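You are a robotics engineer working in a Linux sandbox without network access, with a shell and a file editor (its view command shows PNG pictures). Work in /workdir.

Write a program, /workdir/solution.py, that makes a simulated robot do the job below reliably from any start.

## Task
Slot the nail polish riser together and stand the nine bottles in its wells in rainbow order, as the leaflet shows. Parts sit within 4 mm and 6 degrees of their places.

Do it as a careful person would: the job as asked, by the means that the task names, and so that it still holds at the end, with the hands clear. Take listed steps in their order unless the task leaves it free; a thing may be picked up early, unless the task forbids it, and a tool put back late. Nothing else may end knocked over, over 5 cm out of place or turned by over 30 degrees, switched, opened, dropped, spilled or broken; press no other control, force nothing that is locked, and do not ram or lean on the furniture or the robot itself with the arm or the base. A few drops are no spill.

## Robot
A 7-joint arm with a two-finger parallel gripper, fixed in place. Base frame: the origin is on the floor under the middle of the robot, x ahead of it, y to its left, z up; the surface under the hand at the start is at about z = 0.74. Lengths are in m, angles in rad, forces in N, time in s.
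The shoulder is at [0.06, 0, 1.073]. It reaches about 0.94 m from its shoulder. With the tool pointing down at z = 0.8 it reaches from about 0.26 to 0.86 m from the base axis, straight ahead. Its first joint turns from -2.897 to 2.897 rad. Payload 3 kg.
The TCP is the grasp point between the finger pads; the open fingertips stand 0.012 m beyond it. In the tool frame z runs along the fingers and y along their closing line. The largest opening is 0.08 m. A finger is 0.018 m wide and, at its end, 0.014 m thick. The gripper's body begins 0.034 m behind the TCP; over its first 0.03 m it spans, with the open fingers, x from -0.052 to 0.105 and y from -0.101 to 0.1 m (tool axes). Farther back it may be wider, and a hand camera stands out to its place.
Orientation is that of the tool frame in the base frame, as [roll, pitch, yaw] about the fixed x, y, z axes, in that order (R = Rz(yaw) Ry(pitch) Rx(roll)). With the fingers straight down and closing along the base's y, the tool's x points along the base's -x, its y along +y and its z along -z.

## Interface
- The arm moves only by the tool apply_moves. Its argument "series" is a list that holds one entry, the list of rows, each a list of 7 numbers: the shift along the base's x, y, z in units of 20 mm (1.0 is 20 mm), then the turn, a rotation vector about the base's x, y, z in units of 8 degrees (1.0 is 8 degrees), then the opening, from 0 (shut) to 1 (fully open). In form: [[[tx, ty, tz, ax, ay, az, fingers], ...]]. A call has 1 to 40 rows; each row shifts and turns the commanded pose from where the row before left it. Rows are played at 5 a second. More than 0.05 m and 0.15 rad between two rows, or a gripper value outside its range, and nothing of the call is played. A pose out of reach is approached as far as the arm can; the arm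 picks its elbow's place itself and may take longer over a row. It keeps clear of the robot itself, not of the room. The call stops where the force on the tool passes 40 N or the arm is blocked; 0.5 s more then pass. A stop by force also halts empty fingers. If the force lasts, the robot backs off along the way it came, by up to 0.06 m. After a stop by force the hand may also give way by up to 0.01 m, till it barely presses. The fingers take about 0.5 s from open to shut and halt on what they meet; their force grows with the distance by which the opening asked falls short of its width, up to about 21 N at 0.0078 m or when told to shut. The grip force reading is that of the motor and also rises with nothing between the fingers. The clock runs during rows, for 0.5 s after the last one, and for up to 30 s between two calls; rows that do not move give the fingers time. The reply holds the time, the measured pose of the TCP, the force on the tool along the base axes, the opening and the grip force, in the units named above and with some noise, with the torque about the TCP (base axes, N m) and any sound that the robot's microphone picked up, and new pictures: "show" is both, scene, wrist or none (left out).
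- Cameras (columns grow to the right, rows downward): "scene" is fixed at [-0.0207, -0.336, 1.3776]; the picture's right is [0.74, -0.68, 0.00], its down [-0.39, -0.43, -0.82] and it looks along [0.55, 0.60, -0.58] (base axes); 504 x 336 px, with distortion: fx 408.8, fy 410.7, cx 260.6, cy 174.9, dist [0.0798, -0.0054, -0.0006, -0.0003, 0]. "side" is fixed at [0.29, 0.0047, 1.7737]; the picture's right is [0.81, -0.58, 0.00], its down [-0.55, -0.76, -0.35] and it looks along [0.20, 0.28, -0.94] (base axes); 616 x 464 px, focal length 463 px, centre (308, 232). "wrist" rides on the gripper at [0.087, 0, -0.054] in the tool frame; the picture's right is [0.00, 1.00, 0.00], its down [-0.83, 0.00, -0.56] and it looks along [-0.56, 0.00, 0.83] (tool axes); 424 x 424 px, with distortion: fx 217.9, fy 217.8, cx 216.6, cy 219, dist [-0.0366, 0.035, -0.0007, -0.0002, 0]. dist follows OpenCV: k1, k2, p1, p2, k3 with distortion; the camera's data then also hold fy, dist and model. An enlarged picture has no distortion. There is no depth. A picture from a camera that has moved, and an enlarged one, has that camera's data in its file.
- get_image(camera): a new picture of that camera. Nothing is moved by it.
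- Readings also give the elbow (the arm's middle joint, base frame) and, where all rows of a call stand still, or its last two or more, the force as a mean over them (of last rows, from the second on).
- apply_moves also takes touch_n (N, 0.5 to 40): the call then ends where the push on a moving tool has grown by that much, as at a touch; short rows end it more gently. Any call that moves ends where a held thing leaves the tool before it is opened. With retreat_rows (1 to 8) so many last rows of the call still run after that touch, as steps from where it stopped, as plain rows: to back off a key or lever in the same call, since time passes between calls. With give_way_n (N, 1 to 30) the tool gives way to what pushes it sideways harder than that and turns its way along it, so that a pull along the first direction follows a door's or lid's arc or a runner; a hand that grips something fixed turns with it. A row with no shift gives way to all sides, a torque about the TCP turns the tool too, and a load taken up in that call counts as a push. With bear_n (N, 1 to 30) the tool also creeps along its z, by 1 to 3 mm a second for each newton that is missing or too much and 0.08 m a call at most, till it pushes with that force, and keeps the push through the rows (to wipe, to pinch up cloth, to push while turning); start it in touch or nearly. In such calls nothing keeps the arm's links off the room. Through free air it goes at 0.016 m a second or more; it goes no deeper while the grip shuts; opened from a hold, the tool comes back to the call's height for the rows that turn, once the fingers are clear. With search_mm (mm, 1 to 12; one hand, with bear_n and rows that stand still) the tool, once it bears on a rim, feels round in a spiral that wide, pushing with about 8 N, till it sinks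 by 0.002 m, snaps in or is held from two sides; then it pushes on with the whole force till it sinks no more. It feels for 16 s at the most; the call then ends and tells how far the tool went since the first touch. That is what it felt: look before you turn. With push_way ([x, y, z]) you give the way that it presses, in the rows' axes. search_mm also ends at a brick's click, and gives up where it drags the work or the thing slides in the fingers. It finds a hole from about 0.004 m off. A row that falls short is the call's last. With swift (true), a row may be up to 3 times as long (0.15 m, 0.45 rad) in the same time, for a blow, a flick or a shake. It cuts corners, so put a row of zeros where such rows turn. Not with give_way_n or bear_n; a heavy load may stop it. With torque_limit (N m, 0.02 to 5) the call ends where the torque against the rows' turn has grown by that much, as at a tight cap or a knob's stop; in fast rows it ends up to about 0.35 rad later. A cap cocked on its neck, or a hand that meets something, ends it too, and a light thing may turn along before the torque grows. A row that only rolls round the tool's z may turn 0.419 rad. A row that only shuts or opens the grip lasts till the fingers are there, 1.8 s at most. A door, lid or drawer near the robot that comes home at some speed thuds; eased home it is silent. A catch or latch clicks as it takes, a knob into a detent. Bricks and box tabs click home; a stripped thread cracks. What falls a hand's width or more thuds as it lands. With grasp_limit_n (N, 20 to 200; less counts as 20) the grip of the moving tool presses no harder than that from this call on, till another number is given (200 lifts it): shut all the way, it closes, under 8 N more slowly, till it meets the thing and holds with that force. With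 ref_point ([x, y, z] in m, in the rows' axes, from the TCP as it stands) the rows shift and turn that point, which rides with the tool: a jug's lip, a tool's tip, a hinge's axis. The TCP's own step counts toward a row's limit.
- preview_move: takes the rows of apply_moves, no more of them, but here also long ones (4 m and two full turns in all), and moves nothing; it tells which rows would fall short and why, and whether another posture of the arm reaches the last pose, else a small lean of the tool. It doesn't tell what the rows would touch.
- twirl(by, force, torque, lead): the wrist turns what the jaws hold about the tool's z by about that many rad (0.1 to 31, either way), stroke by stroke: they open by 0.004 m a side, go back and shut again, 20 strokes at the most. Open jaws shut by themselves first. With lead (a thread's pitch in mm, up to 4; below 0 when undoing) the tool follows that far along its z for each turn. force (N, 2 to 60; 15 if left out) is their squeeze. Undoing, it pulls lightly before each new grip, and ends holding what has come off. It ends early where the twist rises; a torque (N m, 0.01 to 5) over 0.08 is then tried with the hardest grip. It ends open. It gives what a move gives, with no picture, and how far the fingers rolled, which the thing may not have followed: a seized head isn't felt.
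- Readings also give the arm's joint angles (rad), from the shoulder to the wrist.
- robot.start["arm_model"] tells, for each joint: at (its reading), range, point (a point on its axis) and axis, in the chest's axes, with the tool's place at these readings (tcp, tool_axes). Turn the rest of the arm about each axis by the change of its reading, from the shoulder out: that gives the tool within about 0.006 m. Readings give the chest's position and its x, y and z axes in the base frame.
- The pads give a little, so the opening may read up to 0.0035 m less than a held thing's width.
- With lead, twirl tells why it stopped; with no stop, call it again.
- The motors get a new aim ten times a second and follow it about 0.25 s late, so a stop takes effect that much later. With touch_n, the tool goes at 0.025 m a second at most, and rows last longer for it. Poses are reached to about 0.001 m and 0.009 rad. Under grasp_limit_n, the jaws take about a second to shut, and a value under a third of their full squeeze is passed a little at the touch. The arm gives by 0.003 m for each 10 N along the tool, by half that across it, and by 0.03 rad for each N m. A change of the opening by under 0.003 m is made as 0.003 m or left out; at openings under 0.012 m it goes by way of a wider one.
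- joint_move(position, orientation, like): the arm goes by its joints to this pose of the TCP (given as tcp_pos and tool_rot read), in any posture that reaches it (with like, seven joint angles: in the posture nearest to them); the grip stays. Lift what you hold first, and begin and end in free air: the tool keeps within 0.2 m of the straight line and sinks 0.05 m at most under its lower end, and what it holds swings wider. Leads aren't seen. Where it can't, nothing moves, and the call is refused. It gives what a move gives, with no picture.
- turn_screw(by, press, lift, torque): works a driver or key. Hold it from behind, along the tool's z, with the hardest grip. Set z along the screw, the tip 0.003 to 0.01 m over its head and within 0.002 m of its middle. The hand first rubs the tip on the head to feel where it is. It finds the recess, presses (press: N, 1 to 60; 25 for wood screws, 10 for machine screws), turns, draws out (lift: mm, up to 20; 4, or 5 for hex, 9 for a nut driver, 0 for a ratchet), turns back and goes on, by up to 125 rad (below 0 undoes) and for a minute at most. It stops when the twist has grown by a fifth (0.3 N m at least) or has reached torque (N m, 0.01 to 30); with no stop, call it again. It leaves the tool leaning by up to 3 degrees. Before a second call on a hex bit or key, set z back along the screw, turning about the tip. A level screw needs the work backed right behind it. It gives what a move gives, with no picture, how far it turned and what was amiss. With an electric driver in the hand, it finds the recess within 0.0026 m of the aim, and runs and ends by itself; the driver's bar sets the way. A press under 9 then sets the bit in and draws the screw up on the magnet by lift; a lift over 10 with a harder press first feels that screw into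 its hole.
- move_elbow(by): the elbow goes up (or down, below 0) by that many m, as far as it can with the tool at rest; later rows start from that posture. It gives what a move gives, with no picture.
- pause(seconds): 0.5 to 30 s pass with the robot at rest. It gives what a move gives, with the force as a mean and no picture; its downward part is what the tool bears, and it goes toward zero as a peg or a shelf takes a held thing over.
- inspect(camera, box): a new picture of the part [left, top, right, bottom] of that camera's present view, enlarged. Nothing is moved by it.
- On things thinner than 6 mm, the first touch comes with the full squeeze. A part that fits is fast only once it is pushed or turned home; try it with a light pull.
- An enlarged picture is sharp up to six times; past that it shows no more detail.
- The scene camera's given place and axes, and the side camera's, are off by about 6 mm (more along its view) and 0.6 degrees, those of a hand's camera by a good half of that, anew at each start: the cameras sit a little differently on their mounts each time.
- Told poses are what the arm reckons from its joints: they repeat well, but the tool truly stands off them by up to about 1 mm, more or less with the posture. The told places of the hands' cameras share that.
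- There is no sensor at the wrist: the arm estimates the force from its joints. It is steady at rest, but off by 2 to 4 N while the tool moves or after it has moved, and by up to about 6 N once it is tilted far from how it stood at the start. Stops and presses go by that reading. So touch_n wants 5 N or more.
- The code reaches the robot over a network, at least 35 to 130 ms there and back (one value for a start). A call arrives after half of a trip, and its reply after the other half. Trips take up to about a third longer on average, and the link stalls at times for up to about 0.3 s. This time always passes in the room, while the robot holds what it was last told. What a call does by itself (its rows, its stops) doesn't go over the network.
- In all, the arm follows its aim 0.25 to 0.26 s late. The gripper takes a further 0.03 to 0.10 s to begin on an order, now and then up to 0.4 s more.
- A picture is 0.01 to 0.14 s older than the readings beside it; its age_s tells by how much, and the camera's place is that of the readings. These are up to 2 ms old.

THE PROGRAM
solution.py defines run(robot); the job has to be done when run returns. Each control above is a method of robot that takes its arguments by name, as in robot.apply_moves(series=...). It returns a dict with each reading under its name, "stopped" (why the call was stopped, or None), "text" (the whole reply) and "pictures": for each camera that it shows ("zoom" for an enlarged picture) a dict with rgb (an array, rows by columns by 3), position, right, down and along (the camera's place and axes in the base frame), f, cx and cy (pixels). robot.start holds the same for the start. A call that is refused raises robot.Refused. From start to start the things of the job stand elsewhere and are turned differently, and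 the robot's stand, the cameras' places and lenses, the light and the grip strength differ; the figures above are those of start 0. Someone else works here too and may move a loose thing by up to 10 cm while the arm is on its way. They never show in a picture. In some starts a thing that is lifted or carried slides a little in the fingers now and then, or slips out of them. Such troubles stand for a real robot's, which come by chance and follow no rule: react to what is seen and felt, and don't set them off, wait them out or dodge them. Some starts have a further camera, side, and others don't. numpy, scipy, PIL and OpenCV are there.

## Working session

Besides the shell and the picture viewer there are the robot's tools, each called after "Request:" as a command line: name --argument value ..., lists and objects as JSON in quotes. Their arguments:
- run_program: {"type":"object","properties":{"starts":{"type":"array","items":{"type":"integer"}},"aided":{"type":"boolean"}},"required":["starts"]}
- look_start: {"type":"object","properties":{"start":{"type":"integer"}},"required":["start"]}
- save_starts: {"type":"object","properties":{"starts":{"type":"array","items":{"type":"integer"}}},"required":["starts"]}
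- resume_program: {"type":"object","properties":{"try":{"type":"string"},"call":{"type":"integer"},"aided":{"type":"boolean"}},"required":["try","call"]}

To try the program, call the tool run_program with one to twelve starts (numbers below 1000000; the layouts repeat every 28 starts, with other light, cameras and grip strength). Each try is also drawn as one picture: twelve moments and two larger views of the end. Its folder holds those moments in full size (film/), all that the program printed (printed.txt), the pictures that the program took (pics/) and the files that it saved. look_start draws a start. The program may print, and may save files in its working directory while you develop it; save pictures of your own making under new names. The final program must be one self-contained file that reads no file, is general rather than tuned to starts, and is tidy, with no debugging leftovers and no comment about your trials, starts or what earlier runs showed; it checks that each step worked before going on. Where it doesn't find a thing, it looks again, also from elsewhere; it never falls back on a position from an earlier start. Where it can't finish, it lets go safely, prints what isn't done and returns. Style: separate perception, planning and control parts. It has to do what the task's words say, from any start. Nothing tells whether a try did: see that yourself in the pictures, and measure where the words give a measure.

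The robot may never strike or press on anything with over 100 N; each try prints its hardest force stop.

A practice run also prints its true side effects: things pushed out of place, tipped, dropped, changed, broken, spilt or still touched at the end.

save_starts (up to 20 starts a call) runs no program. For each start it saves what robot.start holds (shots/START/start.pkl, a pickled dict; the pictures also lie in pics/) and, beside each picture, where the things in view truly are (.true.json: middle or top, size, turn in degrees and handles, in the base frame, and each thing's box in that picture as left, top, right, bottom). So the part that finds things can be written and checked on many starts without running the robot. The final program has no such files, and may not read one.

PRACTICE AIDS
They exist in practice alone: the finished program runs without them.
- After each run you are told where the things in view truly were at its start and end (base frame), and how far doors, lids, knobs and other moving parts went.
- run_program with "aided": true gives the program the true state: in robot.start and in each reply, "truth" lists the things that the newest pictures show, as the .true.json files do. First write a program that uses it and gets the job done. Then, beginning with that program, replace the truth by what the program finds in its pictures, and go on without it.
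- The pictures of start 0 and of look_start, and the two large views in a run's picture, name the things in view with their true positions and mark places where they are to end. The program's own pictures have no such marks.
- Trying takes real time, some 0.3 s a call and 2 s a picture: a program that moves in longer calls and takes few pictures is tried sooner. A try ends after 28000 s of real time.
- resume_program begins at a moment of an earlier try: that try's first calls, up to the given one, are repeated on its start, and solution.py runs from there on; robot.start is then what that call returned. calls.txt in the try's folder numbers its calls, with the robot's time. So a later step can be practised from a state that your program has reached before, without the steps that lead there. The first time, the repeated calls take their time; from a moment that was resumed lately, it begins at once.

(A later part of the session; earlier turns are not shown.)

Request:
run_program --starts '[216,217,218,219,220,221,222,223,224,225,226,227]'

```text
start 216: the program ran to its end; ended at 464 s after 264 calls; force stops 0; side effects: none; picture: runs/048_start216/film.png
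truly, at the start (base frame, m): riser base middle [0.303, 0.658, 0.756], turned -153.0 degrees; stepped side panel middle [0.522, 0.351, 0.803], turned -45.0 degrees; stepped side panel middle [0.556, 0.317, 0.803], turned -45.0 degrees; riser shelf middle [0.029, 0.764, 0.756], turned -45.0 degrees; riser shelf middle [-0.032, 0.591, 0.748], turned 105.0 degrees; riser shelf middle [0.195, 0.837, 0.756], turned -154.0 degrees; polish bottle middle [0.419, 0.371, 0.787], turned -152.0 degrees; polish bottle middle [0.52, 0.441, 0.787], turned -45.0 degrees; polish bottle middle [0.249, 0.326, 0.779], turned 163.0 degrees; polish bottle middle [0.476, 0.397, 0.787], turned -45.0 degrees; polish bottle middle [0.371, 0.488, 0.787], turned 48.0 degrees; polish bottle middle [0.329, 0.354, 0.779], turned 163.0 degrees; polish bottle middle [0.394, 0.441, 0.787], turned 112.0 degrees; polish bottle middle [0.248, 0.411, 0.779], turned -141.0 degrees; polish bottle middle [0.476, 0.484, 0.787], turned -45.0 degrees; panel holder middle [0.546, 0.341, 0.756], turned -45.0 degrees
truly, at the end (base frame, m): riser base middle [0.303, 0.658, 0.756], turned -153.0 degrees; stepped side panel middle [0.209, 0.611, 0.804], turned 27.0 degrees; stepped side panel middle [0.397, 0.705, 0.804], turned 26.0 degrees; riser shelf middle [0.304, 0.658, 0.816], turned 26.0 degrees; riser shelf middle [0.325, 0.613, 0.786], turned -153.0 degrees; riser shelf middle [0.281, 0.702, 0.846], turned -153.0 degrees; polish bottle middle [0.227, 0.675, 0.883], turned -164.0 degrees; polish bottle middle [0.281, 0.702, 0.883], turned -60.0 degrees; polish bottle middle [0.335, 0.729, 0.883], turned 77.0 degrees; polish bottle middle [0.25, 0.632, 0.853], turned -13.0 degrees; polish bottle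 middle [0.303, 0.658, 0.853], turned 97.0 degrees; polish bottle middle [0.358, 0.684, 0.853], turned 98.0 degrees; polish bottle middle [0.272, 0.586, 0.823], turned 135.0 degrees; polish bottle middle [0.326, 0.613, 0.823], turned -83.0 degrees; polish bottle middle [0.379, 0.641, 0.823], turned 26.0 degrees; beige felt board middle [0.332, 0.672, 0.744], turned -45.0 degrees
The riser is built and the nine bottles stand in rainbow order.

start 217: the program ran to its end; ended at 481 s after 276 calls; force stops 0; side effects: none; picture: runs/048_start217/film.png
truly, at the start (base frame, m): riser base middle [0.677, 0.271, 0.756], turned -164.0 degrees; stepped side panel middle [0.567, -0.071, 0.803], turned -90.0 degrees; stepped side panel middle [0.567, -0.119, 0.803], turned -90.0 degrees; riser shelf middle [0.418, 0.494, 0.753], turned 147.0 degrees; riser shelf middle [0.588, 0.57, 0.756], turned -90.0 degrees; riser shelf middle [0.693, 0.54, 0.756], turned 81.0 degrees; polish bottle middle [0.634, 0.045, 0.787], turned 62.0 degrees; polish bottle middle [0.552, -0.007, 0.787], turned 12.0 degrees; polish bottle middle [0.495, 0.074, 0.787], turned 110.0 degrees; polish bottle middle [0.573, 0.045, 0.787], turned 45.0 degrees; polish bottle middle [0.588, 0.111, 0.787], turned -124.0 degrees; polish bottle middle [0.382, 0.166, 0.779], turned -117.0 degrees; polish bottle middle [0.387, 0.086, 0.779], turned 140.0 degrees; polish bottle middle [0.505, -0.006, 0.787], turned -90.0 degrees; polish bottle middle [0.438, 0.02, 0.779], turned -120.0 degrees
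truly, at the end (base frame, m): riser base middle [0.677, 0.271, 0.756], turned -164.0 degrees; stepped side panel middle [0.576, 0.242, 0.804], turned 16.0 degrees; stepped side panel middle [0.779, 0.299, 0.804], turned 16.0 degrees; riser shelf middle [0.678, 0.271, 0.816], turned -165.0 degrees; riser shelf middle [0.691, 0.222, 0.786], turned -164.0 degrees; riser shelf middle [0.664, 0.318, 0.846], turned -164.0 degrees; polish bottle middle [0.607, 0.302, 0.883], turned 59.0 degrees; polish bottle middle [0.665, 0.318, 0.883], turned -31.0 degrees; polish bottle middle [0.723, 0.334, 0.883], turned 117.0 degrees; polish bottle middle [0.62, 0.255, 0.853], turned 131.0 degrees; polish bottle middle [0.678, 0.271, 0.853], turned -44.0 degrees; polish bottle middle [0.735, 0.286, 0.853], turned 175.0 degrees; polish bottle middle [0.633, 0.205, 0.823], turned 23.0 degrees; polish bottle middle [0.692, 0.222, 0.823], turned 1.0 degrees; polish bottle middle [0.749, 0.237, 0.823], turned -168.0 degrees; beige felt board middle [0.66, 0.29, 0.744], turned -90.0 degrees
The riser is built and the nine bottles stand in rainbow order.

start 218: the program ran to its end; ended at 543 s after 279 calls; force stops 0; side effects: none; picture: runs/048_start218/film.png
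truly, at the start (base frame, m): riser base middle [0.577, 0.19, 0.756], turned -90.0 degrees; stepped side panel middle [0.567, -0.171, 0.803], turned -90.0 degrees; stepped side panel middle [0.567, -0.219, 0.803], turned -90.0 degrees; riser shelf middle [0.423, 0.388, 0.753], turned -163.0 degrees; riser shelf middle [0.588, 0.47, 0.756], turned -90.0 degrees; riser shelf middle [0.665, 0.47, 0.756], turned -90.0 degrees; polish bottle middle [0.352, 0.037, 0.779], turned 115.0 degrees; polish bottle middle [0.61, -0.03, 0.787], turned -50.0 degrees; polish bottle middle [0.441, 0.08, 0.779], turned -126.0 degrees; polish bottle middle [0.567, -0.106, 0.787], turned -90.0 degrees; polish bottle middle [0.618, 0.026, 0.787], turned 25.0 degrees; polish bottle middle [0.531, -0.043, 0.787], turned 155.0 degrees; polish bottle middle [0.428, 0.01, 0.755], turned -87.0 degrees; polish bottle middle [0.505, -0.106, 0.787], turned -90.0 degrees; polish bottle middle [0.388, -0.088, 0.779], turned 157.0 degrees; panel holder middle [0.577, -0.195, 0.756], turned -90.0 degrees
truly, at the end (base frame, m): riser base middle [0.577, 0.19, 0.756], turned -90.0 degrees; stepped side panel middle [0.577, 0.295, 0.804], turned -90.0 degrees; stepped side panel middle [0.578, 0.085, 0.804], turned -90.0 degrees; riser shelf middle [0.528, 0.189, 0.786], turned 90.0 degrees; riser shelf middle [0.627, 0.19, 0.846], turned -90.0 degrees; riser shelf middle [0.577, 0.19, 0.816], turned -90.0 degrees; polish bottle middle [0.627, 0.249, 0.883], turned 19.0 degrees; polish bottle middle [0.628, 0.19, 0.883], turned -153.0 degrees; polish bottle middle [0.627, 0.129, 0.883], turned 164.0 degrees; polish bottle middle [0.577, 0.25, 0.853], turned -109.0 degrees; polish bottle middle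 [0.577, 0.189, 0.853], turned -50.0 degrees; polish bottle middle [0.578, 0.13, 0.853], turned 145.0 degrees; polish bottle middle [0.527, 0.248, 0.823], turned 154.0 degrees; polish bottle middle [0.528, 0.189, 0.823], turned -108.0 degrees; polish bottle middle [0.528, 0.13, 0.823], turned 19.0 degrees; beige felt board middle [0.66, 0.19, 0.744], turned -90.0 degrees
The riser is built and the nine bottles stand in rainbow order.

start 219: the program ran to its end; ended at 506 s after 270 calls; force stops 0; side effects: none; picture: runs/048_start219/film.png
truly, at the start (base frame, m): riser base middle [0.412, 0.597, 0.756], turned 48.0 degrees; stepped side panel middle [0.628, 0.315, 0.803], turned -45.0 degrees; stepped side panel middle [0.662, 0.281, 0.803], turned -45.0 degrees; riser shelf middle [0.112, 0.637, 0.753], turned -157.0 degrees; riser shelf middle [0.19, 0.783, 0.756], turned -45.0 degrees; riser shelf middle [0.244, 0.838, 0.756], turned -45.0 degrees; polish bottle middle [0.358, 0.284, 0.779], turned -8.0 degrees; polish bottle middle [0.557, 0.318, 0.787], turned 62.0 degrees; polish bottle middle [0.45, 0.405, 0.787], turned -45.0 degrees; polish bottle middle [0.634, 0.397, 0.787], turned -16.0 degrees; polish bottle middle [0.538, 0.493, 0.787], turned -45.0 degrees; polish bottle middle [0.494, 0.361, 0.787], turned -45.0 degrees; polish bottle middle [0.411, 0.353, 0.779], turned 111.0 degrees; polish bottle middle [0.352, 0.381, 0.779], turned 104.0 degrees; polish bottle middle [0.566, 0.43, 0.787], turned 27.0 degrees
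truly, at the end (base frame, m): riser base middle [0.411, 0.597, 0.756], turned 48.0 degrees; stepped side panel middle [0.34, 0.52, 0.804], turned 48.0 degrees; stepped side panel middle [0.482, 0.675, 0.804], turned 48.0 degrees; riser shelf middle [0.448, 0.565, 0.786], turned 48.0 degrees; riser shelf middle [0.411, 0.598, 0.816], turned 48.0 degrees; riser shelf middle [0.373, 0.631, 0.846], turned -132.0 degrees; polish bottle middle [0.333, 0.588, 0.883], turned 2.0 degrees; polish bottle middle [0.374, 0.632, 0.883], turned 81.0 degrees; polish bottle middle [0.414, 0.676, 0.883], turned -39.0 degrees; polish bottle middle [0.37, 0.555, 0.853], turned 30.0 degrees; polish bottle middle [0.41, 0.599, 0.853], turned 36.0 degrees; polish bottle middle [0.452, 0.643, 0.853], turned -63.0 degrees; polish bottle middle [0.408, 0.522, 0.823], turned -166.0 degrees; polish bottle middle [0.448, 0.565, 0.823], turned 164.0 degrees; polish bottle middle [0.488, 0.609, 0.823], turned 112.0 degrees; beige felt board middle [0.438, 0.636, 0.744], turned -45.0 degrees
The riser is built and the nine bottles stand in rainbow order.

start 220: the program ran to its end; ended at 629 s after 316 calls; force stops 0; side effects: none; picture: runs/048_start220/film.png
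truly, at the start (base frame, m): riser base middle [0.474, 0.151, 0.755], turned 7.0 degrees; stepped side panel middle [0.567, -0.221, 0.803], turned -90.0 degrees; stepped side panel middle [0.567, -0.269, 0.803], turned -90.0 degrees; riser shelf middle [0.438, 0.444, 0.753], turned 119.0 degrees; riser shelf middle [0.588, 0.42, 0.756], turned -90.0 degrees; riser shelf middle [0.665, 0.42, 0.756], turned -90.0 degrees; polish bottle middle [0.528, -0.032, 0.787], turned -161.0 degrees; polish bottle middle [0.629, -0.156, 0.787], turned -90.0 degrees; polish bottle middle [0.396, 0.001, 0.779], turned 141.0 degrees; polish bottle middle [0.567, -0.156, 0.787], turned -90.0 degrees; polish bottle middle [0.615, -0.026, 0.787], turned -139.0 degrees; polish bottle middle [0.462, 0.0, 0.779], turned 31.0 degrees; polish bottle middle [0.429, -0.087, 0.779], turned 163.0 degrees; polish bottle middle [0.505, -0.156, 0.787], turned -90.0 degrees; polish bottle middle [0.629, -0.094, 0.787], turned -90.0 degrees; beige felt board middle [0.66, 0.14, 0.744], turned -90.0 degrees
truly, at the end (base frame, m): riser base middle [0.473, 0.151, 0.755], turned 7.0 degrees; stepped side panel middle [0.367, 0.137, 0.798], turned 7.0 degrees; stepped side panel middle [0.575, 0.164, 0.809], turned 7.0 degrees; riser shelf middle [0.478, 0.101, 0.786], turned -173.0 degrees; riser shelf middle [0.463, 0.2, 0.845], turned -173.0 degrees; riser shelf middle [0.471, 0.15, 0.815], turned 7.0 degrees; polish bottle middle [0.402, 0.191, 0.879], turned -150.0 degrees; polish bottle middle [0.46, 0.2, 0.882], turned -39.0 degrees; polish bottle middle [0.521, 0.207, 0.885], turned 148.0 degrees; polish bottle middle [0.409, 0.142, 0.849], turned -23.0 degrees; polish bottle middle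 [0.469, 0.15, 0.852], turned -54.0 degrees; polish bottle middle [0.529, 0.157, 0.856], turned 9.0 degrees; polish bottle middle [0.416, 0.094, 0.819], turned 86.0 degrees; polish bottle middle [0.476, 0.101, 0.823], turned 25.0 degrees; polish bottle middle [0.536, 0.108, 0.826], turned 16.0 degrees; beige felt board middle [0.66, 0.14, 0.744], turned -90.0 degrees
Setback: stopped in row 10: the force on the tool changed by as much as was asked; the commanded pose now lies on the row's line, as far along as the tool got
Setback: shelf 1 is no longer where it was
Setback: stopped in row 3: the held thing left the tool; the commanded pose is now the measured one
Setback: stopped in row 2: the held thing left the tool; the commanded pose is now the measured one
The riser is built and the nine bottles stand in rainbow order.

start 221: the program ran to its end; ended at 453 s after 260 calls; force stops 0; side effects: none; picture: runs/048_start221/film.png
truly, at the start (base frame, m): riser base middle [0.658, 0.258, 0.756], turned 93.0 degrees; stepped side panel middle [0.567, -0.121, 0.803], turned -90.0 degrees; stepped side panel middle [0.567, -0.169, 0.803], turned -90.0 degrees; riser shelf middle [0.441, 0.422, 0.753], turned -131.0 degrees; riser shelf middle [0.588, 0.52, 0.756], turned -90.0 degrees; riser shelf middle [0.665, 0.52, 0.756], turned -90.0 degrees; polish bottle middle [0.424, 0.113, 0.779], turned 111.0 degrees; polish bottle middle [0.37, -0.034, 0.779], turned 75.0 degrees; polish bottle middle [0.51, 0.038, 0.787], turned -159.0 degrees; polish bottle middle [0.571, 0.019, 0.787], turned 152.0 degrees; polish bottle middle [0.527, 0.14, 0.787], turned 153.0 degrees; polish bottle middle [0.58, 0.072, 0.787], turned -104.0 degrees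; polish bottle middle [0.382, 0.06, 0.779], turned 4.0 degrees; polish bottle middle [0.544, -0.042, 0.787], turned -33.0 degrees; polish bottle middle [0.629, 0.006, 0.787], turned -90.0 degrees; beige felt board middle [0.66, 0.24, 0.744], turned -90.0 degrees
truly, at the end (base frame, m): riser base middle [0.658, 0.258, 0.756], turned 93.0 degrees; stepped side panel middle [0.653, 0.363, 0.804], turned -87.0 degrees; stepped side panel middle [0.663, 0.153, 0.804], turned -87.0 degrees; riser shelf middle [0.658, 0.259, 0.816], turned 93.0 degrees; riser shelf middle [0.608, 0.257, 0.786], turned -87.0 degrees; riser shelf middle [0.707, 0.261, 0.846], turned -87.0 degrees; polish bottle middle [0.705, 0.321, 0.883], turned 25.0 degrees; polish bottle middle [0.708, 0.26, 0.883], turned -9.0 degrees; polish bottle middle [0.71, 0.201, 0.883], turned 124.0 degrees; polish bottle middle [0.656, 0.32, 0.853], turned 79.0 degrees; polish bottle middle [0.658, 0.26, 0.853], turned 141.0 degrees; polish bottle middle [0.662, 0.2, 0.853], turned -123.0 degrees; polish bottle middle [0.604, 0.316, 0.823], turned 147.0 degrees; polish bottle middle [0.608, 0.257, 0.823], turned -41.0 degrees; polish bottle middle [0.611, 0.197, 0.823], turned -88.0 degrees; beige felt board middle [0.66, 0.24, 0.744], turned -90.0 degrees
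The riser is built and the nine bottles stand in rainbow order.

start 222: the program ran to its end; ended at 520 s after 302 calls; force stops 0; side effects: none; picture: runs/048_start222/film.png
truly, at the start (base frame, m): riser base middle [0.64, 0.243, 0.756], turned 176.0 degrees; stepped side panel middle [0.567, -0.121, 0.803], turned -90.0 degrees; stepped side panel middle [0.567, -0.169, 0.803], turned -90.0 degrees; riser shelf middle [0.545, 0.479, 0.756], turned -105.0 degrees; riser shelf middle [0.36, 0.406, 0.748], turned -81.0 degrees; riser shelf middle [0.698, 0.477, 0.756], turned 122.0 degrees; polish bottle middle [0.412, 0.123, 0.779], turned -5.0 degrees; polish bottle middle [0.629, -0.056, 0.787], turned -90.0 degrees; polish bottle middle [0.435, -0.028, 0.779], turned -95.0 degrees; polish bottle middle [0.567, -0.056, 0.787], turned -90.0 degrees; polish bottle middle [0.597, 0.115, 0.787], turned -76.0 degrees; polish bottle middle [0.429, 0.035, 0.779], turned -169.0 degrees; polish bottle middle [0.525, 0.062, 0.787], turned -57.0 degrees; polish bottle middle [0.499, -0.064, 0.787], turned -48.0 degrees; polish bottle middle [0.629, 0.006, 0.787], turned -90.0 degrees; panel holder middle [0.577, -0.145, 0.756], turned -90.0 degrees
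truly, at the end (base frame, m): riser base middle [0.64, 0.242, 0.756], turned 176.0 degrees; stepped side panel middle [0.536, 0.249, 0.804], turned -4.0 degrees; stepped side panel middle [0.745, 0.235, 0.804], turned -4.0 degrees; riser shelf middle [0.638, 0.191, 0.786], turned -4.0 degrees; riser shelf middle [0.641, 0.242, 0.816], turned -4.0 degrees; riser shelf middle [0.644, 0.292, 0.846], turned 176.0 degrees; polish bottle middle [0.585, 0.296, 0.883], turned -25.0 degrees; polish bottle middle [0.645, 0.292, 0.883], turned -60.0 degrees; polish bottle middle [0.704, 0.288, 0.883], turned -81.0 degrees; polish bottle middle [0.582, 0.245, 0.853], turned -43.0 degrees; polish bottle middle [0.642, 0.241, 0.853], turned -1.0 degrees; polish bottle middle [0.702, 0.237, 0.853], turned 138.0 degrees; polish bottle middle [0.577, 0.195, 0.823], turned -22.0 degrees; polish bottle middle [0.638, 0.191, 0.823], turned 46.0 degrees; polish bottle middle [0.698, 0.187, 0.823], turned -125.0 degrees; beige felt board middle [0.66, 0.24, 0.744], turned -90.0 degrees
Setback: shelf 2 is no longer where it was
The riser is built and the nine bottles stand in rainbow order.

start 223: the program ran to its end; ended at 460 s after 263 calls; force stops 0; side effects: none; picture: runs/048_start223/film.png
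truly, at the start (base frame, m): riser base middle [0.274, 0.479, 0.756], turned -138.0 degrees; stepped side panel middle [0.582, 0.282, 0.803], turned -45.0 degrees; stepped side panel middle [0.615, 0.248, 0.803], turned -45.0 degrees; riser shelf middle [0.092, 0.699, 0.756], turned -45.0 degrees; riser shelf middle [0.147, 0.754, 0.756], turned -45.0 degrees; riser shelf middle [0.202, 0.829, 0.756], turned -61.0 degrees; polish bottle middle [0.292, 0.284, 0.779], turned -167.0 degrees; polish bottle middle [0.58, 0.372, 0.787], turned -45.0 degrees; polish bottle middle [0.499, 0.454, 0.787], turned 156.0 degrees; polish bottle middle [0.536, 0.329, 0.787], turned -45.0 degrees; polish bottle middle [0.512, 0.281, 0.787], turned 133.0 degrees; polish bottle middle [0.352, 0.333, 0.779], turned 119.0 degrees; polish bottle middle [0.496, 0.355, 0.787], turned 37.0 degrees; polish bottle middle [0.464, 0.403, 0.787], turned 63.0 degrees; polish bottle middle [0.537, 0.416, 0.787], turned -45.0 degrees; beige felt board middle [0.394, 0.605, 0.744], turned -45.0 degrees
truly, at the end (base frame, m): riser base middle [0.274, 0.479, 0.756], turned -138.0 degrees; stepped side panel middle [0.35, 0.547, 0.81], turned 42.0 degrees; stepped side panel middle [0.193, 0.407, 0.797], turned 42.0 degrees; riser shelf middle [0.271, 0.476, 0.816], turned -138.0 degrees; riser shelf middle [0.306, 0.441, 0.786], turned -138.0 degrees; riser shelf middle [0.236, 0.512, 0.846], turned 42.0 degrees; polish bottle middle [0.19, 0.471, 0.879], turned -171.0 degrees; polish bottle middle [0.235, 0.511, 0.883], turned -7.0 degrees; polish bottle middle [0.28, 0.55, 0.887], turned 81.0 degrees; polish bottle middle [0.225, 0.436, 0.849], turned 25.0 degrees; polish bottle middle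 [0.269, 0.476, 0.853], turned -126.0 degrees; polish bottle middle [0.315, 0.514, 0.857], turned 73.0 degrees; polish bottle middle [0.259, 0.4, 0.819], turned 89.0 degrees; polish bottle middle [0.303, 0.44, 0.823], turned 108.0 degrees; polish bottle middle [0.348, 0.48, 0.827], turned 49.0 degrees; beige felt board middle [0.394, 0.605, 0.744], turned -45.0 degrees
The riser is built and the nine bottles stand in rainbow order.

start 224: the program ran to its end; ended at 471 s after 267 calls; force stops 0; side effects: none; picture: runs/048_start224/film.png
truly, at the start (base frame, m): riser base middle [0.606, 0.251, 0.756], turned 173.0 degrees; stepped side panel middle [0.567, -0.121, 0.803], turned -90.0 degrees; stepped side panel middle [0.567, -0.169, 0.803], turned -90.0 degrees; riser shelf middle [0.444, 0.522, 0.754], turned -46.0 degrees; riser shelf middle [0.588, 0.52, 0.756], turned -90.0 degrees; riser shelf middle [0.693, 0.495, 0.756], turned -83.0 degrees; polish bottle middle [0.582, 0.012, 0.787], turned -7.0 degrees; polish bottle middle [0.618, -0.065, 0.787], turned 116.0 degrees; polish bottle middle [0.518, 0.016, 0.787], turned -48.0 degrees; polish bottle middle [0.643, 0.064, 0.787], turned 34.0 degrees; polish bottle middle [0.363, 0.127, 0.779], turned 13.0 degrees; polish bottle middle [0.405, -0.026, 0.779], turned 70.0 degrees; polish bottle middle [0.521, -0.073, 0.787], turned 105.0 degrees; polish bottle middle [0.392, 0.037, 0.779], turned 112.0 degrees; polish bottle middle [0.629, 0.006, 0.787], turned -90.0 degrees; panel holder middle [0.577, -0.145, 0.756], turned -90.0 degrees
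truly, at the end (base frame, m): riser base middle [0.606, 0.251, 0.756], turned 173.0 degrees; stepped side panel middle [0.711, 0.239, 0.804], turned -7.0 degrees; stepped side panel middle [0.502, 0.264, 0.804], turned -7.0 degrees; riser shelf middle [0.606, 0.252, 0.816], turned 173.0 degrees; riser shelf middle [0.6, 0.202, 0.786], turned 173.0 degrees; riser shelf middle [0.612, 0.302, 0.846], turned 173.0 degrees; polish bottle middle [0.553, 0.309, 0.883], turned -16.0 degrees; polish bottle middle [0.613, 0.303, 0.883], turned 116.0 degrees; polish bottle middle [0.673, 0.295, 0.883], turned -58.0 degrees; polish bottle middle [0.547, 0.259, 0.853], turned 49.0 degrees; polish bottle middle [0.606, 0.251, 0.853], turned -133.0 degrees; polish bottle middle [0.666, 0.243, 0.853], turned 22.0 degrees; polish bottle middle [0.541, 0.211, 0.823], turned 150.0 degrees; polish bottle middle [0.6, 0.202, 0.823], turned 25.0 degrees; polish bottle middle [0.66, 0.195, 0.823], turned -143.0 degrees; beige felt board middle [0.66, 0.24, 0.744], turned -90.0 degrees
The riser is built and the nine bottles stand in rainbow order.

start 225: the program ran to its end; ended at 494 s after 275 calls; force stops 0; side effects: none; picture: runs/048_start225/film.png
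truly, at the start (base frame, m): riser base middle [0.645, 0.214, 0.756], turned 178.0 degrees; stepped side panel middle [0.617, -0.171, 0.803], turned -90.0 degrees; stepped side panel middle [0.617, -0.219, 0.803], turned -90.0 degrees; riser shelf middle [0.478, 0.421, 0.753], turned -20.0 degrees; riser shelf middle [0.638, 0.47, 0.756], turned -90.0 degrees; riser shelf middle [0.715, 0.47, 0.756], turned -90.0 degrees; polish bottle middle [0.463, -0.003, 0.779], turned 178.0 degrees; polish bottle middle [0.608, -0.119, 0.787], turned -58.0 degrees; polish bottle middle [0.682, 0.025, 0.787], turned -164.0 degrees; polish bottle middle [0.381, -0.011, 0.779], turned -2.0 degrees; polish bottle middle [0.417, 0.076, 0.779], turned 13.0 degrees; polish bottle middle [0.617, -0.042, 0.787], turned -45.0 degrees; polish bottle middle [0.658, 0.092, 0.787], turned 92.0 degrees; polish bottle middle [0.683, -0.032, 0.787], turned 21.0 degrees; polish bottle middle [0.558, 0.028, 0.787], turned -26.0 degrees; panel holder middle [0.627, -0.195, 0.756], turned -90.0 degrees
truly, at the end (base frame, m): riser base middle [0.645, 0.214, 0.756], turned 178.0 degrees; stepped side panel middle [0.54, 0.217, 0.804], turned -1.0 degrees; stepped side panel middle [0.75, 0.21, 0.804], turned -1.0 degrees; riser shelf middle [0.645, 0.163, 0.786], turned -2.0 degrees; riser shelf middle [0.646, 0.213, 0.816], turned 178.0 degrees; riser shelf middle [0.646, 0.263, 0.846], turned -2.0 degrees; polish bottle middle [0.587, 0.264, 0.883], turned 177.0 degrees; polish bottle middle [0.647, 0.263, 0.883], turned -48.0 degrees; polish bottle middle [0.707, 0.26, 0.883], turned -93.0 degrees; polish bottle middle [0.586, 0.215, 0.853], turned -137.0 degrees; polish bottle middle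 [0.646, 0.213, 0.853], turned -104.0 degrees; polish bottle middle [0.706, 0.211, 0.853], turned -87.0 degrees; polish bottle middle [0.585, 0.164, 0.823], turned 158.0 degrees; polish bottle middle [0.644, 0.163, 0.823], turned 112.0 degrees; polish bottle middle [0.705, 0.161, 0.823], turned 44.0 degrees; beige felt board middle [0.71, 0.19, 0.744], turned -90.0 degrees
The riser is built and the nine bottles stand in rainbow order.

start 226: the program ran to its end; ended at 481 s after 276 calls; force stops 0; side effects: none; picture: runs/048_start226/film.png
truly, at the start (base frame, m): riser base middle [0.622, 0.306, 0.756], turned -167.0 degrees; stepped side panel middle [0.567, -0.071, 0.803], turned -90.0 degrees; stepped side panel middle [0.567, -0.119, 0.803], turned -90.0 degrees; riser shelf middle [0.447, 0.565, 0.754], turned 125.0 degrees; riser shelf middle [0.588, 0.57, 0.756], turned -90.0 degrees; riser shelf middle [0.665, 0.57, 0.756], turned -90.0 degrees; polish bottle middle [0.34, 0.11, 0.779], turned 138.0 degrees; polish bottle middle [0.632, 0.024, 0.787], turned -123.0 degrees; polish bottle middle [0.505, 0.118, 0.787], turned -90.0 degrees; polish bottle middle [0.567, -0.006, 0.787], turned -90.0 degrees; polish bottle middle [0.629, 0.118, 0.787], turned -90.0 degrees; polish bottle middle [0.409, 0.066, 0.779], turned -70.0 degrees; polish bottle middle [0.556, 0.103, 0.787], turned 175.0 degrees; polish bottle middle [0.51, -0.02, 0.787], turned -99.0 degrees; polish bottle middle [0.431, 0.125, 0.779], turned 65.0 degrees; beige felt board middle [0.66, 0.29, 0.744], turned -90.0 degrees
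truly, at the end (base frame, m): riser base middle [0.622, 0.306, 0.756], turned -167.0 degrees; stepped side panel middle [0.52, 0.283, 0.804], turned 13.0 degrees; stepped side panel middle [0.724, 0.33, 0.804], turned 13.0 degrees; riser shelf middle [0.622, 0.307, 0.816], turned 13.0 degrees; riser shelf middle [0.633, 0.258, 0.786], turned -167.0 degrees; riser shelf middle [0.611, 0.356, 0.846], turned -167.0 degrees; polish bottle middle [0.553, 0.343, 0.883], turned 134.0 degrees; polish bottle middle [0.612, 0.356, 0.883], turned -112.0 degrees; polish bottle middle [0.671, 0.369, 0.883], turned -136.0 degrees; polish bottle middle [0.564, 0.294, 0.853], turned -17.0 degrees; polish bottle middle [0.622, 0.308, 0.853], turned -42.0 degrees; polish bottle middle [0.682, 0.32, 0.853], turned -146.0 degrees; polish bottle middle [0.574, 0.246, 0.823], turned -137.0 degrees; polish bottle middle [0.633, 0.259, 0.823], turned -9.0 degrees; polish bottle middle [0.692, 0.271, 0.823], turned 1.0 degrees; beige felt board middle [0.66, 0.29, 0.744], turned -90.0 degrees
Setback: stopped in row 3: the held thing left the tool; the commanded pose is now the measured one
The riser is built and the nine bottles stand in rainbow order.

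start 227: the program ran to its end; ended at 470 s after 264 calls; force stops 0; side effects: none; picture: runs/048_start227/film.png
truly, at the start (base frame, m): riser base middle [0.584, 0.236, 0.756], turned -177.0 degrees; stepped side panel middle [0.617, -0.121, 0.803], turned -90.0 degrees; stepped side panel middle [0.617, -0.169, 0.803], turned -90.0 degrees; riser shelf middle [0.451, 0.5, 0.748], turned -82.0 degrees; riser shelf middle [0.638, 0.52, 0.756], turned -90.0 degrees; riser shelf middle [0.715, 0.52, 0.756], turned -90.0 degrees; polish bottle middle [0.617, 0.006, 0.787], turned -90.0 degrees; polish bottle middle [0.679, -0.056, 0.787], turned -90.0 degrees; polish bottle middle [0.555, 0.068, 0.787], turned -90.0 degrees; polish bottle middle [0.58, -0.058, 0.787], turned 93.0 degrees; polish bottle middle [0.439, 0.024, 0.779], turned -33.0 degrees; polish bottle middle [0.555, 0.006, 0.787], turned -90.0 degrees; polish bottle middle [0.635, 0.069, 0.787], turned 163.0 degrees; polish bottle middle [0.466, 0.079, 0.779], turned 108.0 degrees; polish bottle middle [0.679, 0.006, 0.787], turned -90.0 degrees
truly, at the end (base frame, m): riser base middle [0.584, 0.236, 0.756], turned -177.0 degrees; stepped side panel middle [0.689, 0.243, 0.804], turned 3.0 degrees; stepped side panel middle [0.479, 0.231, 0.804], turned 3.0 degrees; riser shelf middle [0.587, 0.186, 0.786], turned -177.0 degrees; riser shelf middle [0.585, 0.237, 0.816], turned -177.0 degrees; riser shelf middle [0.581, 0.286, 0.846], turned 3.0 degrees; polish bottle middle [0.521, 0.283, 0.883], turned -101.0 degrees; polish bottle middle [0.582, 0.286, 0.883], turned -53.0 degrees; polish bottle middle [0.641, 0.289, 0.883], turned -123.0 degrees; polish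 bottle middle [0.526, 0.234, 0.853], turned 148.0 degrees; polish bottle middle [0.585, 0.237, 0.853], turned -92.0 degrees; polish bottle middle [0.645, 0.239, 0.853], turned -147.0 degrees; polish bottle middle [0.528, 0.183, 0.823], turned -170.0 degrees; polish bottle middle [0.587, 0.186, 0.823], turned 177.0 degrees; polish bottle middle [0.647, 0.189, 0.823], turned -132.0 degrees; beige felt board middle [0.71, 0.24, 0.744], turned -90.0 degrees
The riser is built and the nine bottles stand in rainbow order.
```

```bash
cd /workdir; cmp solution.py /tmp/final_048.py && echo same; cat > /tmp/check.py <<'EOF'
import numpy as np,sys
from scipy.spatial.transform import Rotation as R
# base x y z yaw | 2 panels x y z yaw | 3 shelves x y z yaw | 9 bottles x y z   (mm, degrees)
for line in open(sys.argv[1]):
    s,*g=line.split('|'); g=[np.array(x.split(),float) for x in g]
    base,pan,she,bot=g[0],g[1].reshape(2,4),g[2].reshape(3,4),g[3].reshape(9,3)
    she=she[np.argsort(she[:,2])]; back=(she[2]-she[0])[:2]
    yaw=base[3] if np.array([-np.sin(np.radians(base[3])),np.cos(np.radians(base[3]))])@back>0 else base[3]+180
    x=np.array([np.cos(np.radians(yaw)),np.sin(np.radians(yaw))]); pan=pan[np.argsort(pan[:,:2]@x)]
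    M=R.from_euler('ZY',[yaw,-np.degrees(np.arcsin((pan[1,2]-pan[0,2])/210))],degrees=True).as_matrix()
    want=[(-105,0,48),(105,0,48)]+[(0,y,z) for y,z in((-50,30),(0,60),(50,90))]+[(x,y,z) for y,z in((50,127),(0,97),(-50,67)) for x in(-60,0,60)]
    got=(np.vstack([pan[:,:3],she[:,:3],bot])-base[:3])@M
    d=np.linalg.norm(got-want,axis=1)
    a=max(np.abs((pan[:,3]-yaw+180)%360-180).max(),np.abs((she[:,3]-yaw+90)%180-90).max())
    print(s,'worst %.1f mm (part %d), %.0f deg'%(d.max(),d.argmax(),a))
EOF
cat > /tmp/end048.txt <<'EOF'
216|303 658 756 -153|209 611 804 27 397 705 804 26|304 658 816 26 325 613 786 -153 281 702 846 -153|227 675 883 281 702 883 335 729 883 250 632 853 303 658 853 358 684 853 272 586 823 326 613 823 379 641 823
217|677 271 756 -164|576 242 804 16 779 299 804 16|678 271 816 -165 691 222 786 -164 664 318 846 -164|607 302 883 665 318 883 723 334 883 620 255 853 678 271 853 735 286 853 633 205 823 692 222 823 749 237 823
218|577 190 756 -90|577 295 804 -90 578 85 804 -90|528 189 786 90 627 190 846 -90 577 190 816 -90|627 249 883 628 190 883 627 129 883 577 250 853 577 189 853 578 130 853 527 248 823 528 189 823 528 130 823
219|411 597 756 48|340 520 804 48 482 675 804 48|448 565 786 48 411 598 816 48 373 631 846 -132|333 588 883 374 632 883 414 676 883 370 555 853 410 599 853 452 643 853 408 522 823 448 565 823 488 609 823
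220|473 151 755 7|367 137 798 7 575 164 809 7|478 101 786 -173 463 200 845 -173 471 150 815 7|402 191 879 460 200 882 521 207 885 409 142 849 469 150 852 529 157 856 416 94 819 476 101 823 536 108 826
221|658 258 756 93|653 363 804 -87 663 153 804 -87|658 259 816 93 608 257 786 -87 707 261 846 -87|705 321 883 708 260 883 710 201 883 656 320 853 658 260 853 662 200 853 604 316 823 608 257 823 611 197 823
222|640 242 756 176|536 249 804 -4 745 235 804 -4|638 191 786 -4 641 242 816 -4 644 292 846 176|585 296 883 645 292 883 704 288 883 582 245 853 642 241 853 702 237 853 577 195 823 638 191 823 698 187 823
223|274 479 756 -138|350 547 810 42 193 407 797 42|271 476 816 -138 306 441 786 -138 236 512 846 42|190 471 879 235 511 883 280 550 887 225 436 849 269 476 853 315 514 857 259 400 819 303 440 823 348 480 827
224|606 251 756 173|711 239 804 -7 502 264 804 -7|606 252 816 173 600 202 786 173 612 302 846 173|553 309 883 613 303 883 673 295 883 547 259 853 606 251 853 666 243 853 541 211 823 600 202 823 660 195 823
225|645 214 756 178|540 217 804 -1 750 210 804 -1|645 163 786 -2 646 213 816 178 646 263 846 -2|587 264 883 647 263 883 707 260 883 586 215 853 646 213 853 706 211 853 585 164 823 644 163 823 705 161 823
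226|622 306 756 -167|520 283 804 13 724 330 804 13|622 307 816 13 633 258 786 -167 611 356 846 -167|553 343 883 612 356 883 671 369 883 564 294 853 622 308 853 682 320 853 574 246 823 633 259 823 692 271 823
227|584 236 756 -177|689 243 804 3 479 231 804 3|587 186 786 -177 585 237 816 -177 581 286 846 3|521 283 883 582 286 883 641 289 883 526 234 853 585 237 853 645 239 853 528 183 823 587 186 823 647 189 823
EOF
python /tmp/check.py /tmp/end048.txt; ls runs/048_start220 runs/048_start220/film | head -40
```

```text
same
216 worst 2.0 mm (part 10), 1 deg
217 worst 2.6 mm (part 7), 1 deg
218 worst 2.0 mm (part 11), 0 deg
219 worst 3.0 mm (part 11), 0 deg
220 worst 2.0 mm (part 10), 0 deg
221 worst 2.4 mm (part 8), 0 deg
222 worst 2.3 mm (part 10), 0 deg
223 worst 1.7 mm (part 12), 0 deg
224 worst 2.5 mm (part 6), 0 deg
225 worst 2.7 mm (part 11), 1 deg
226 worst 2.4 mm (part 11), 0 deg
227 worst 2.2 mm (part 8), 0 deg
runs/048_start220:
calls.txt
film
film.png
pics
printed.txt
solution.py

runs/048_start220/film:
00_0s.png
01_31s.png
02_70s.png
03_91s.png
04_121s.png
05_153s.png
06_205s.png
07_263s.png
08_334s.png
09_399s.png
10_495s.png
11_629s.png
```

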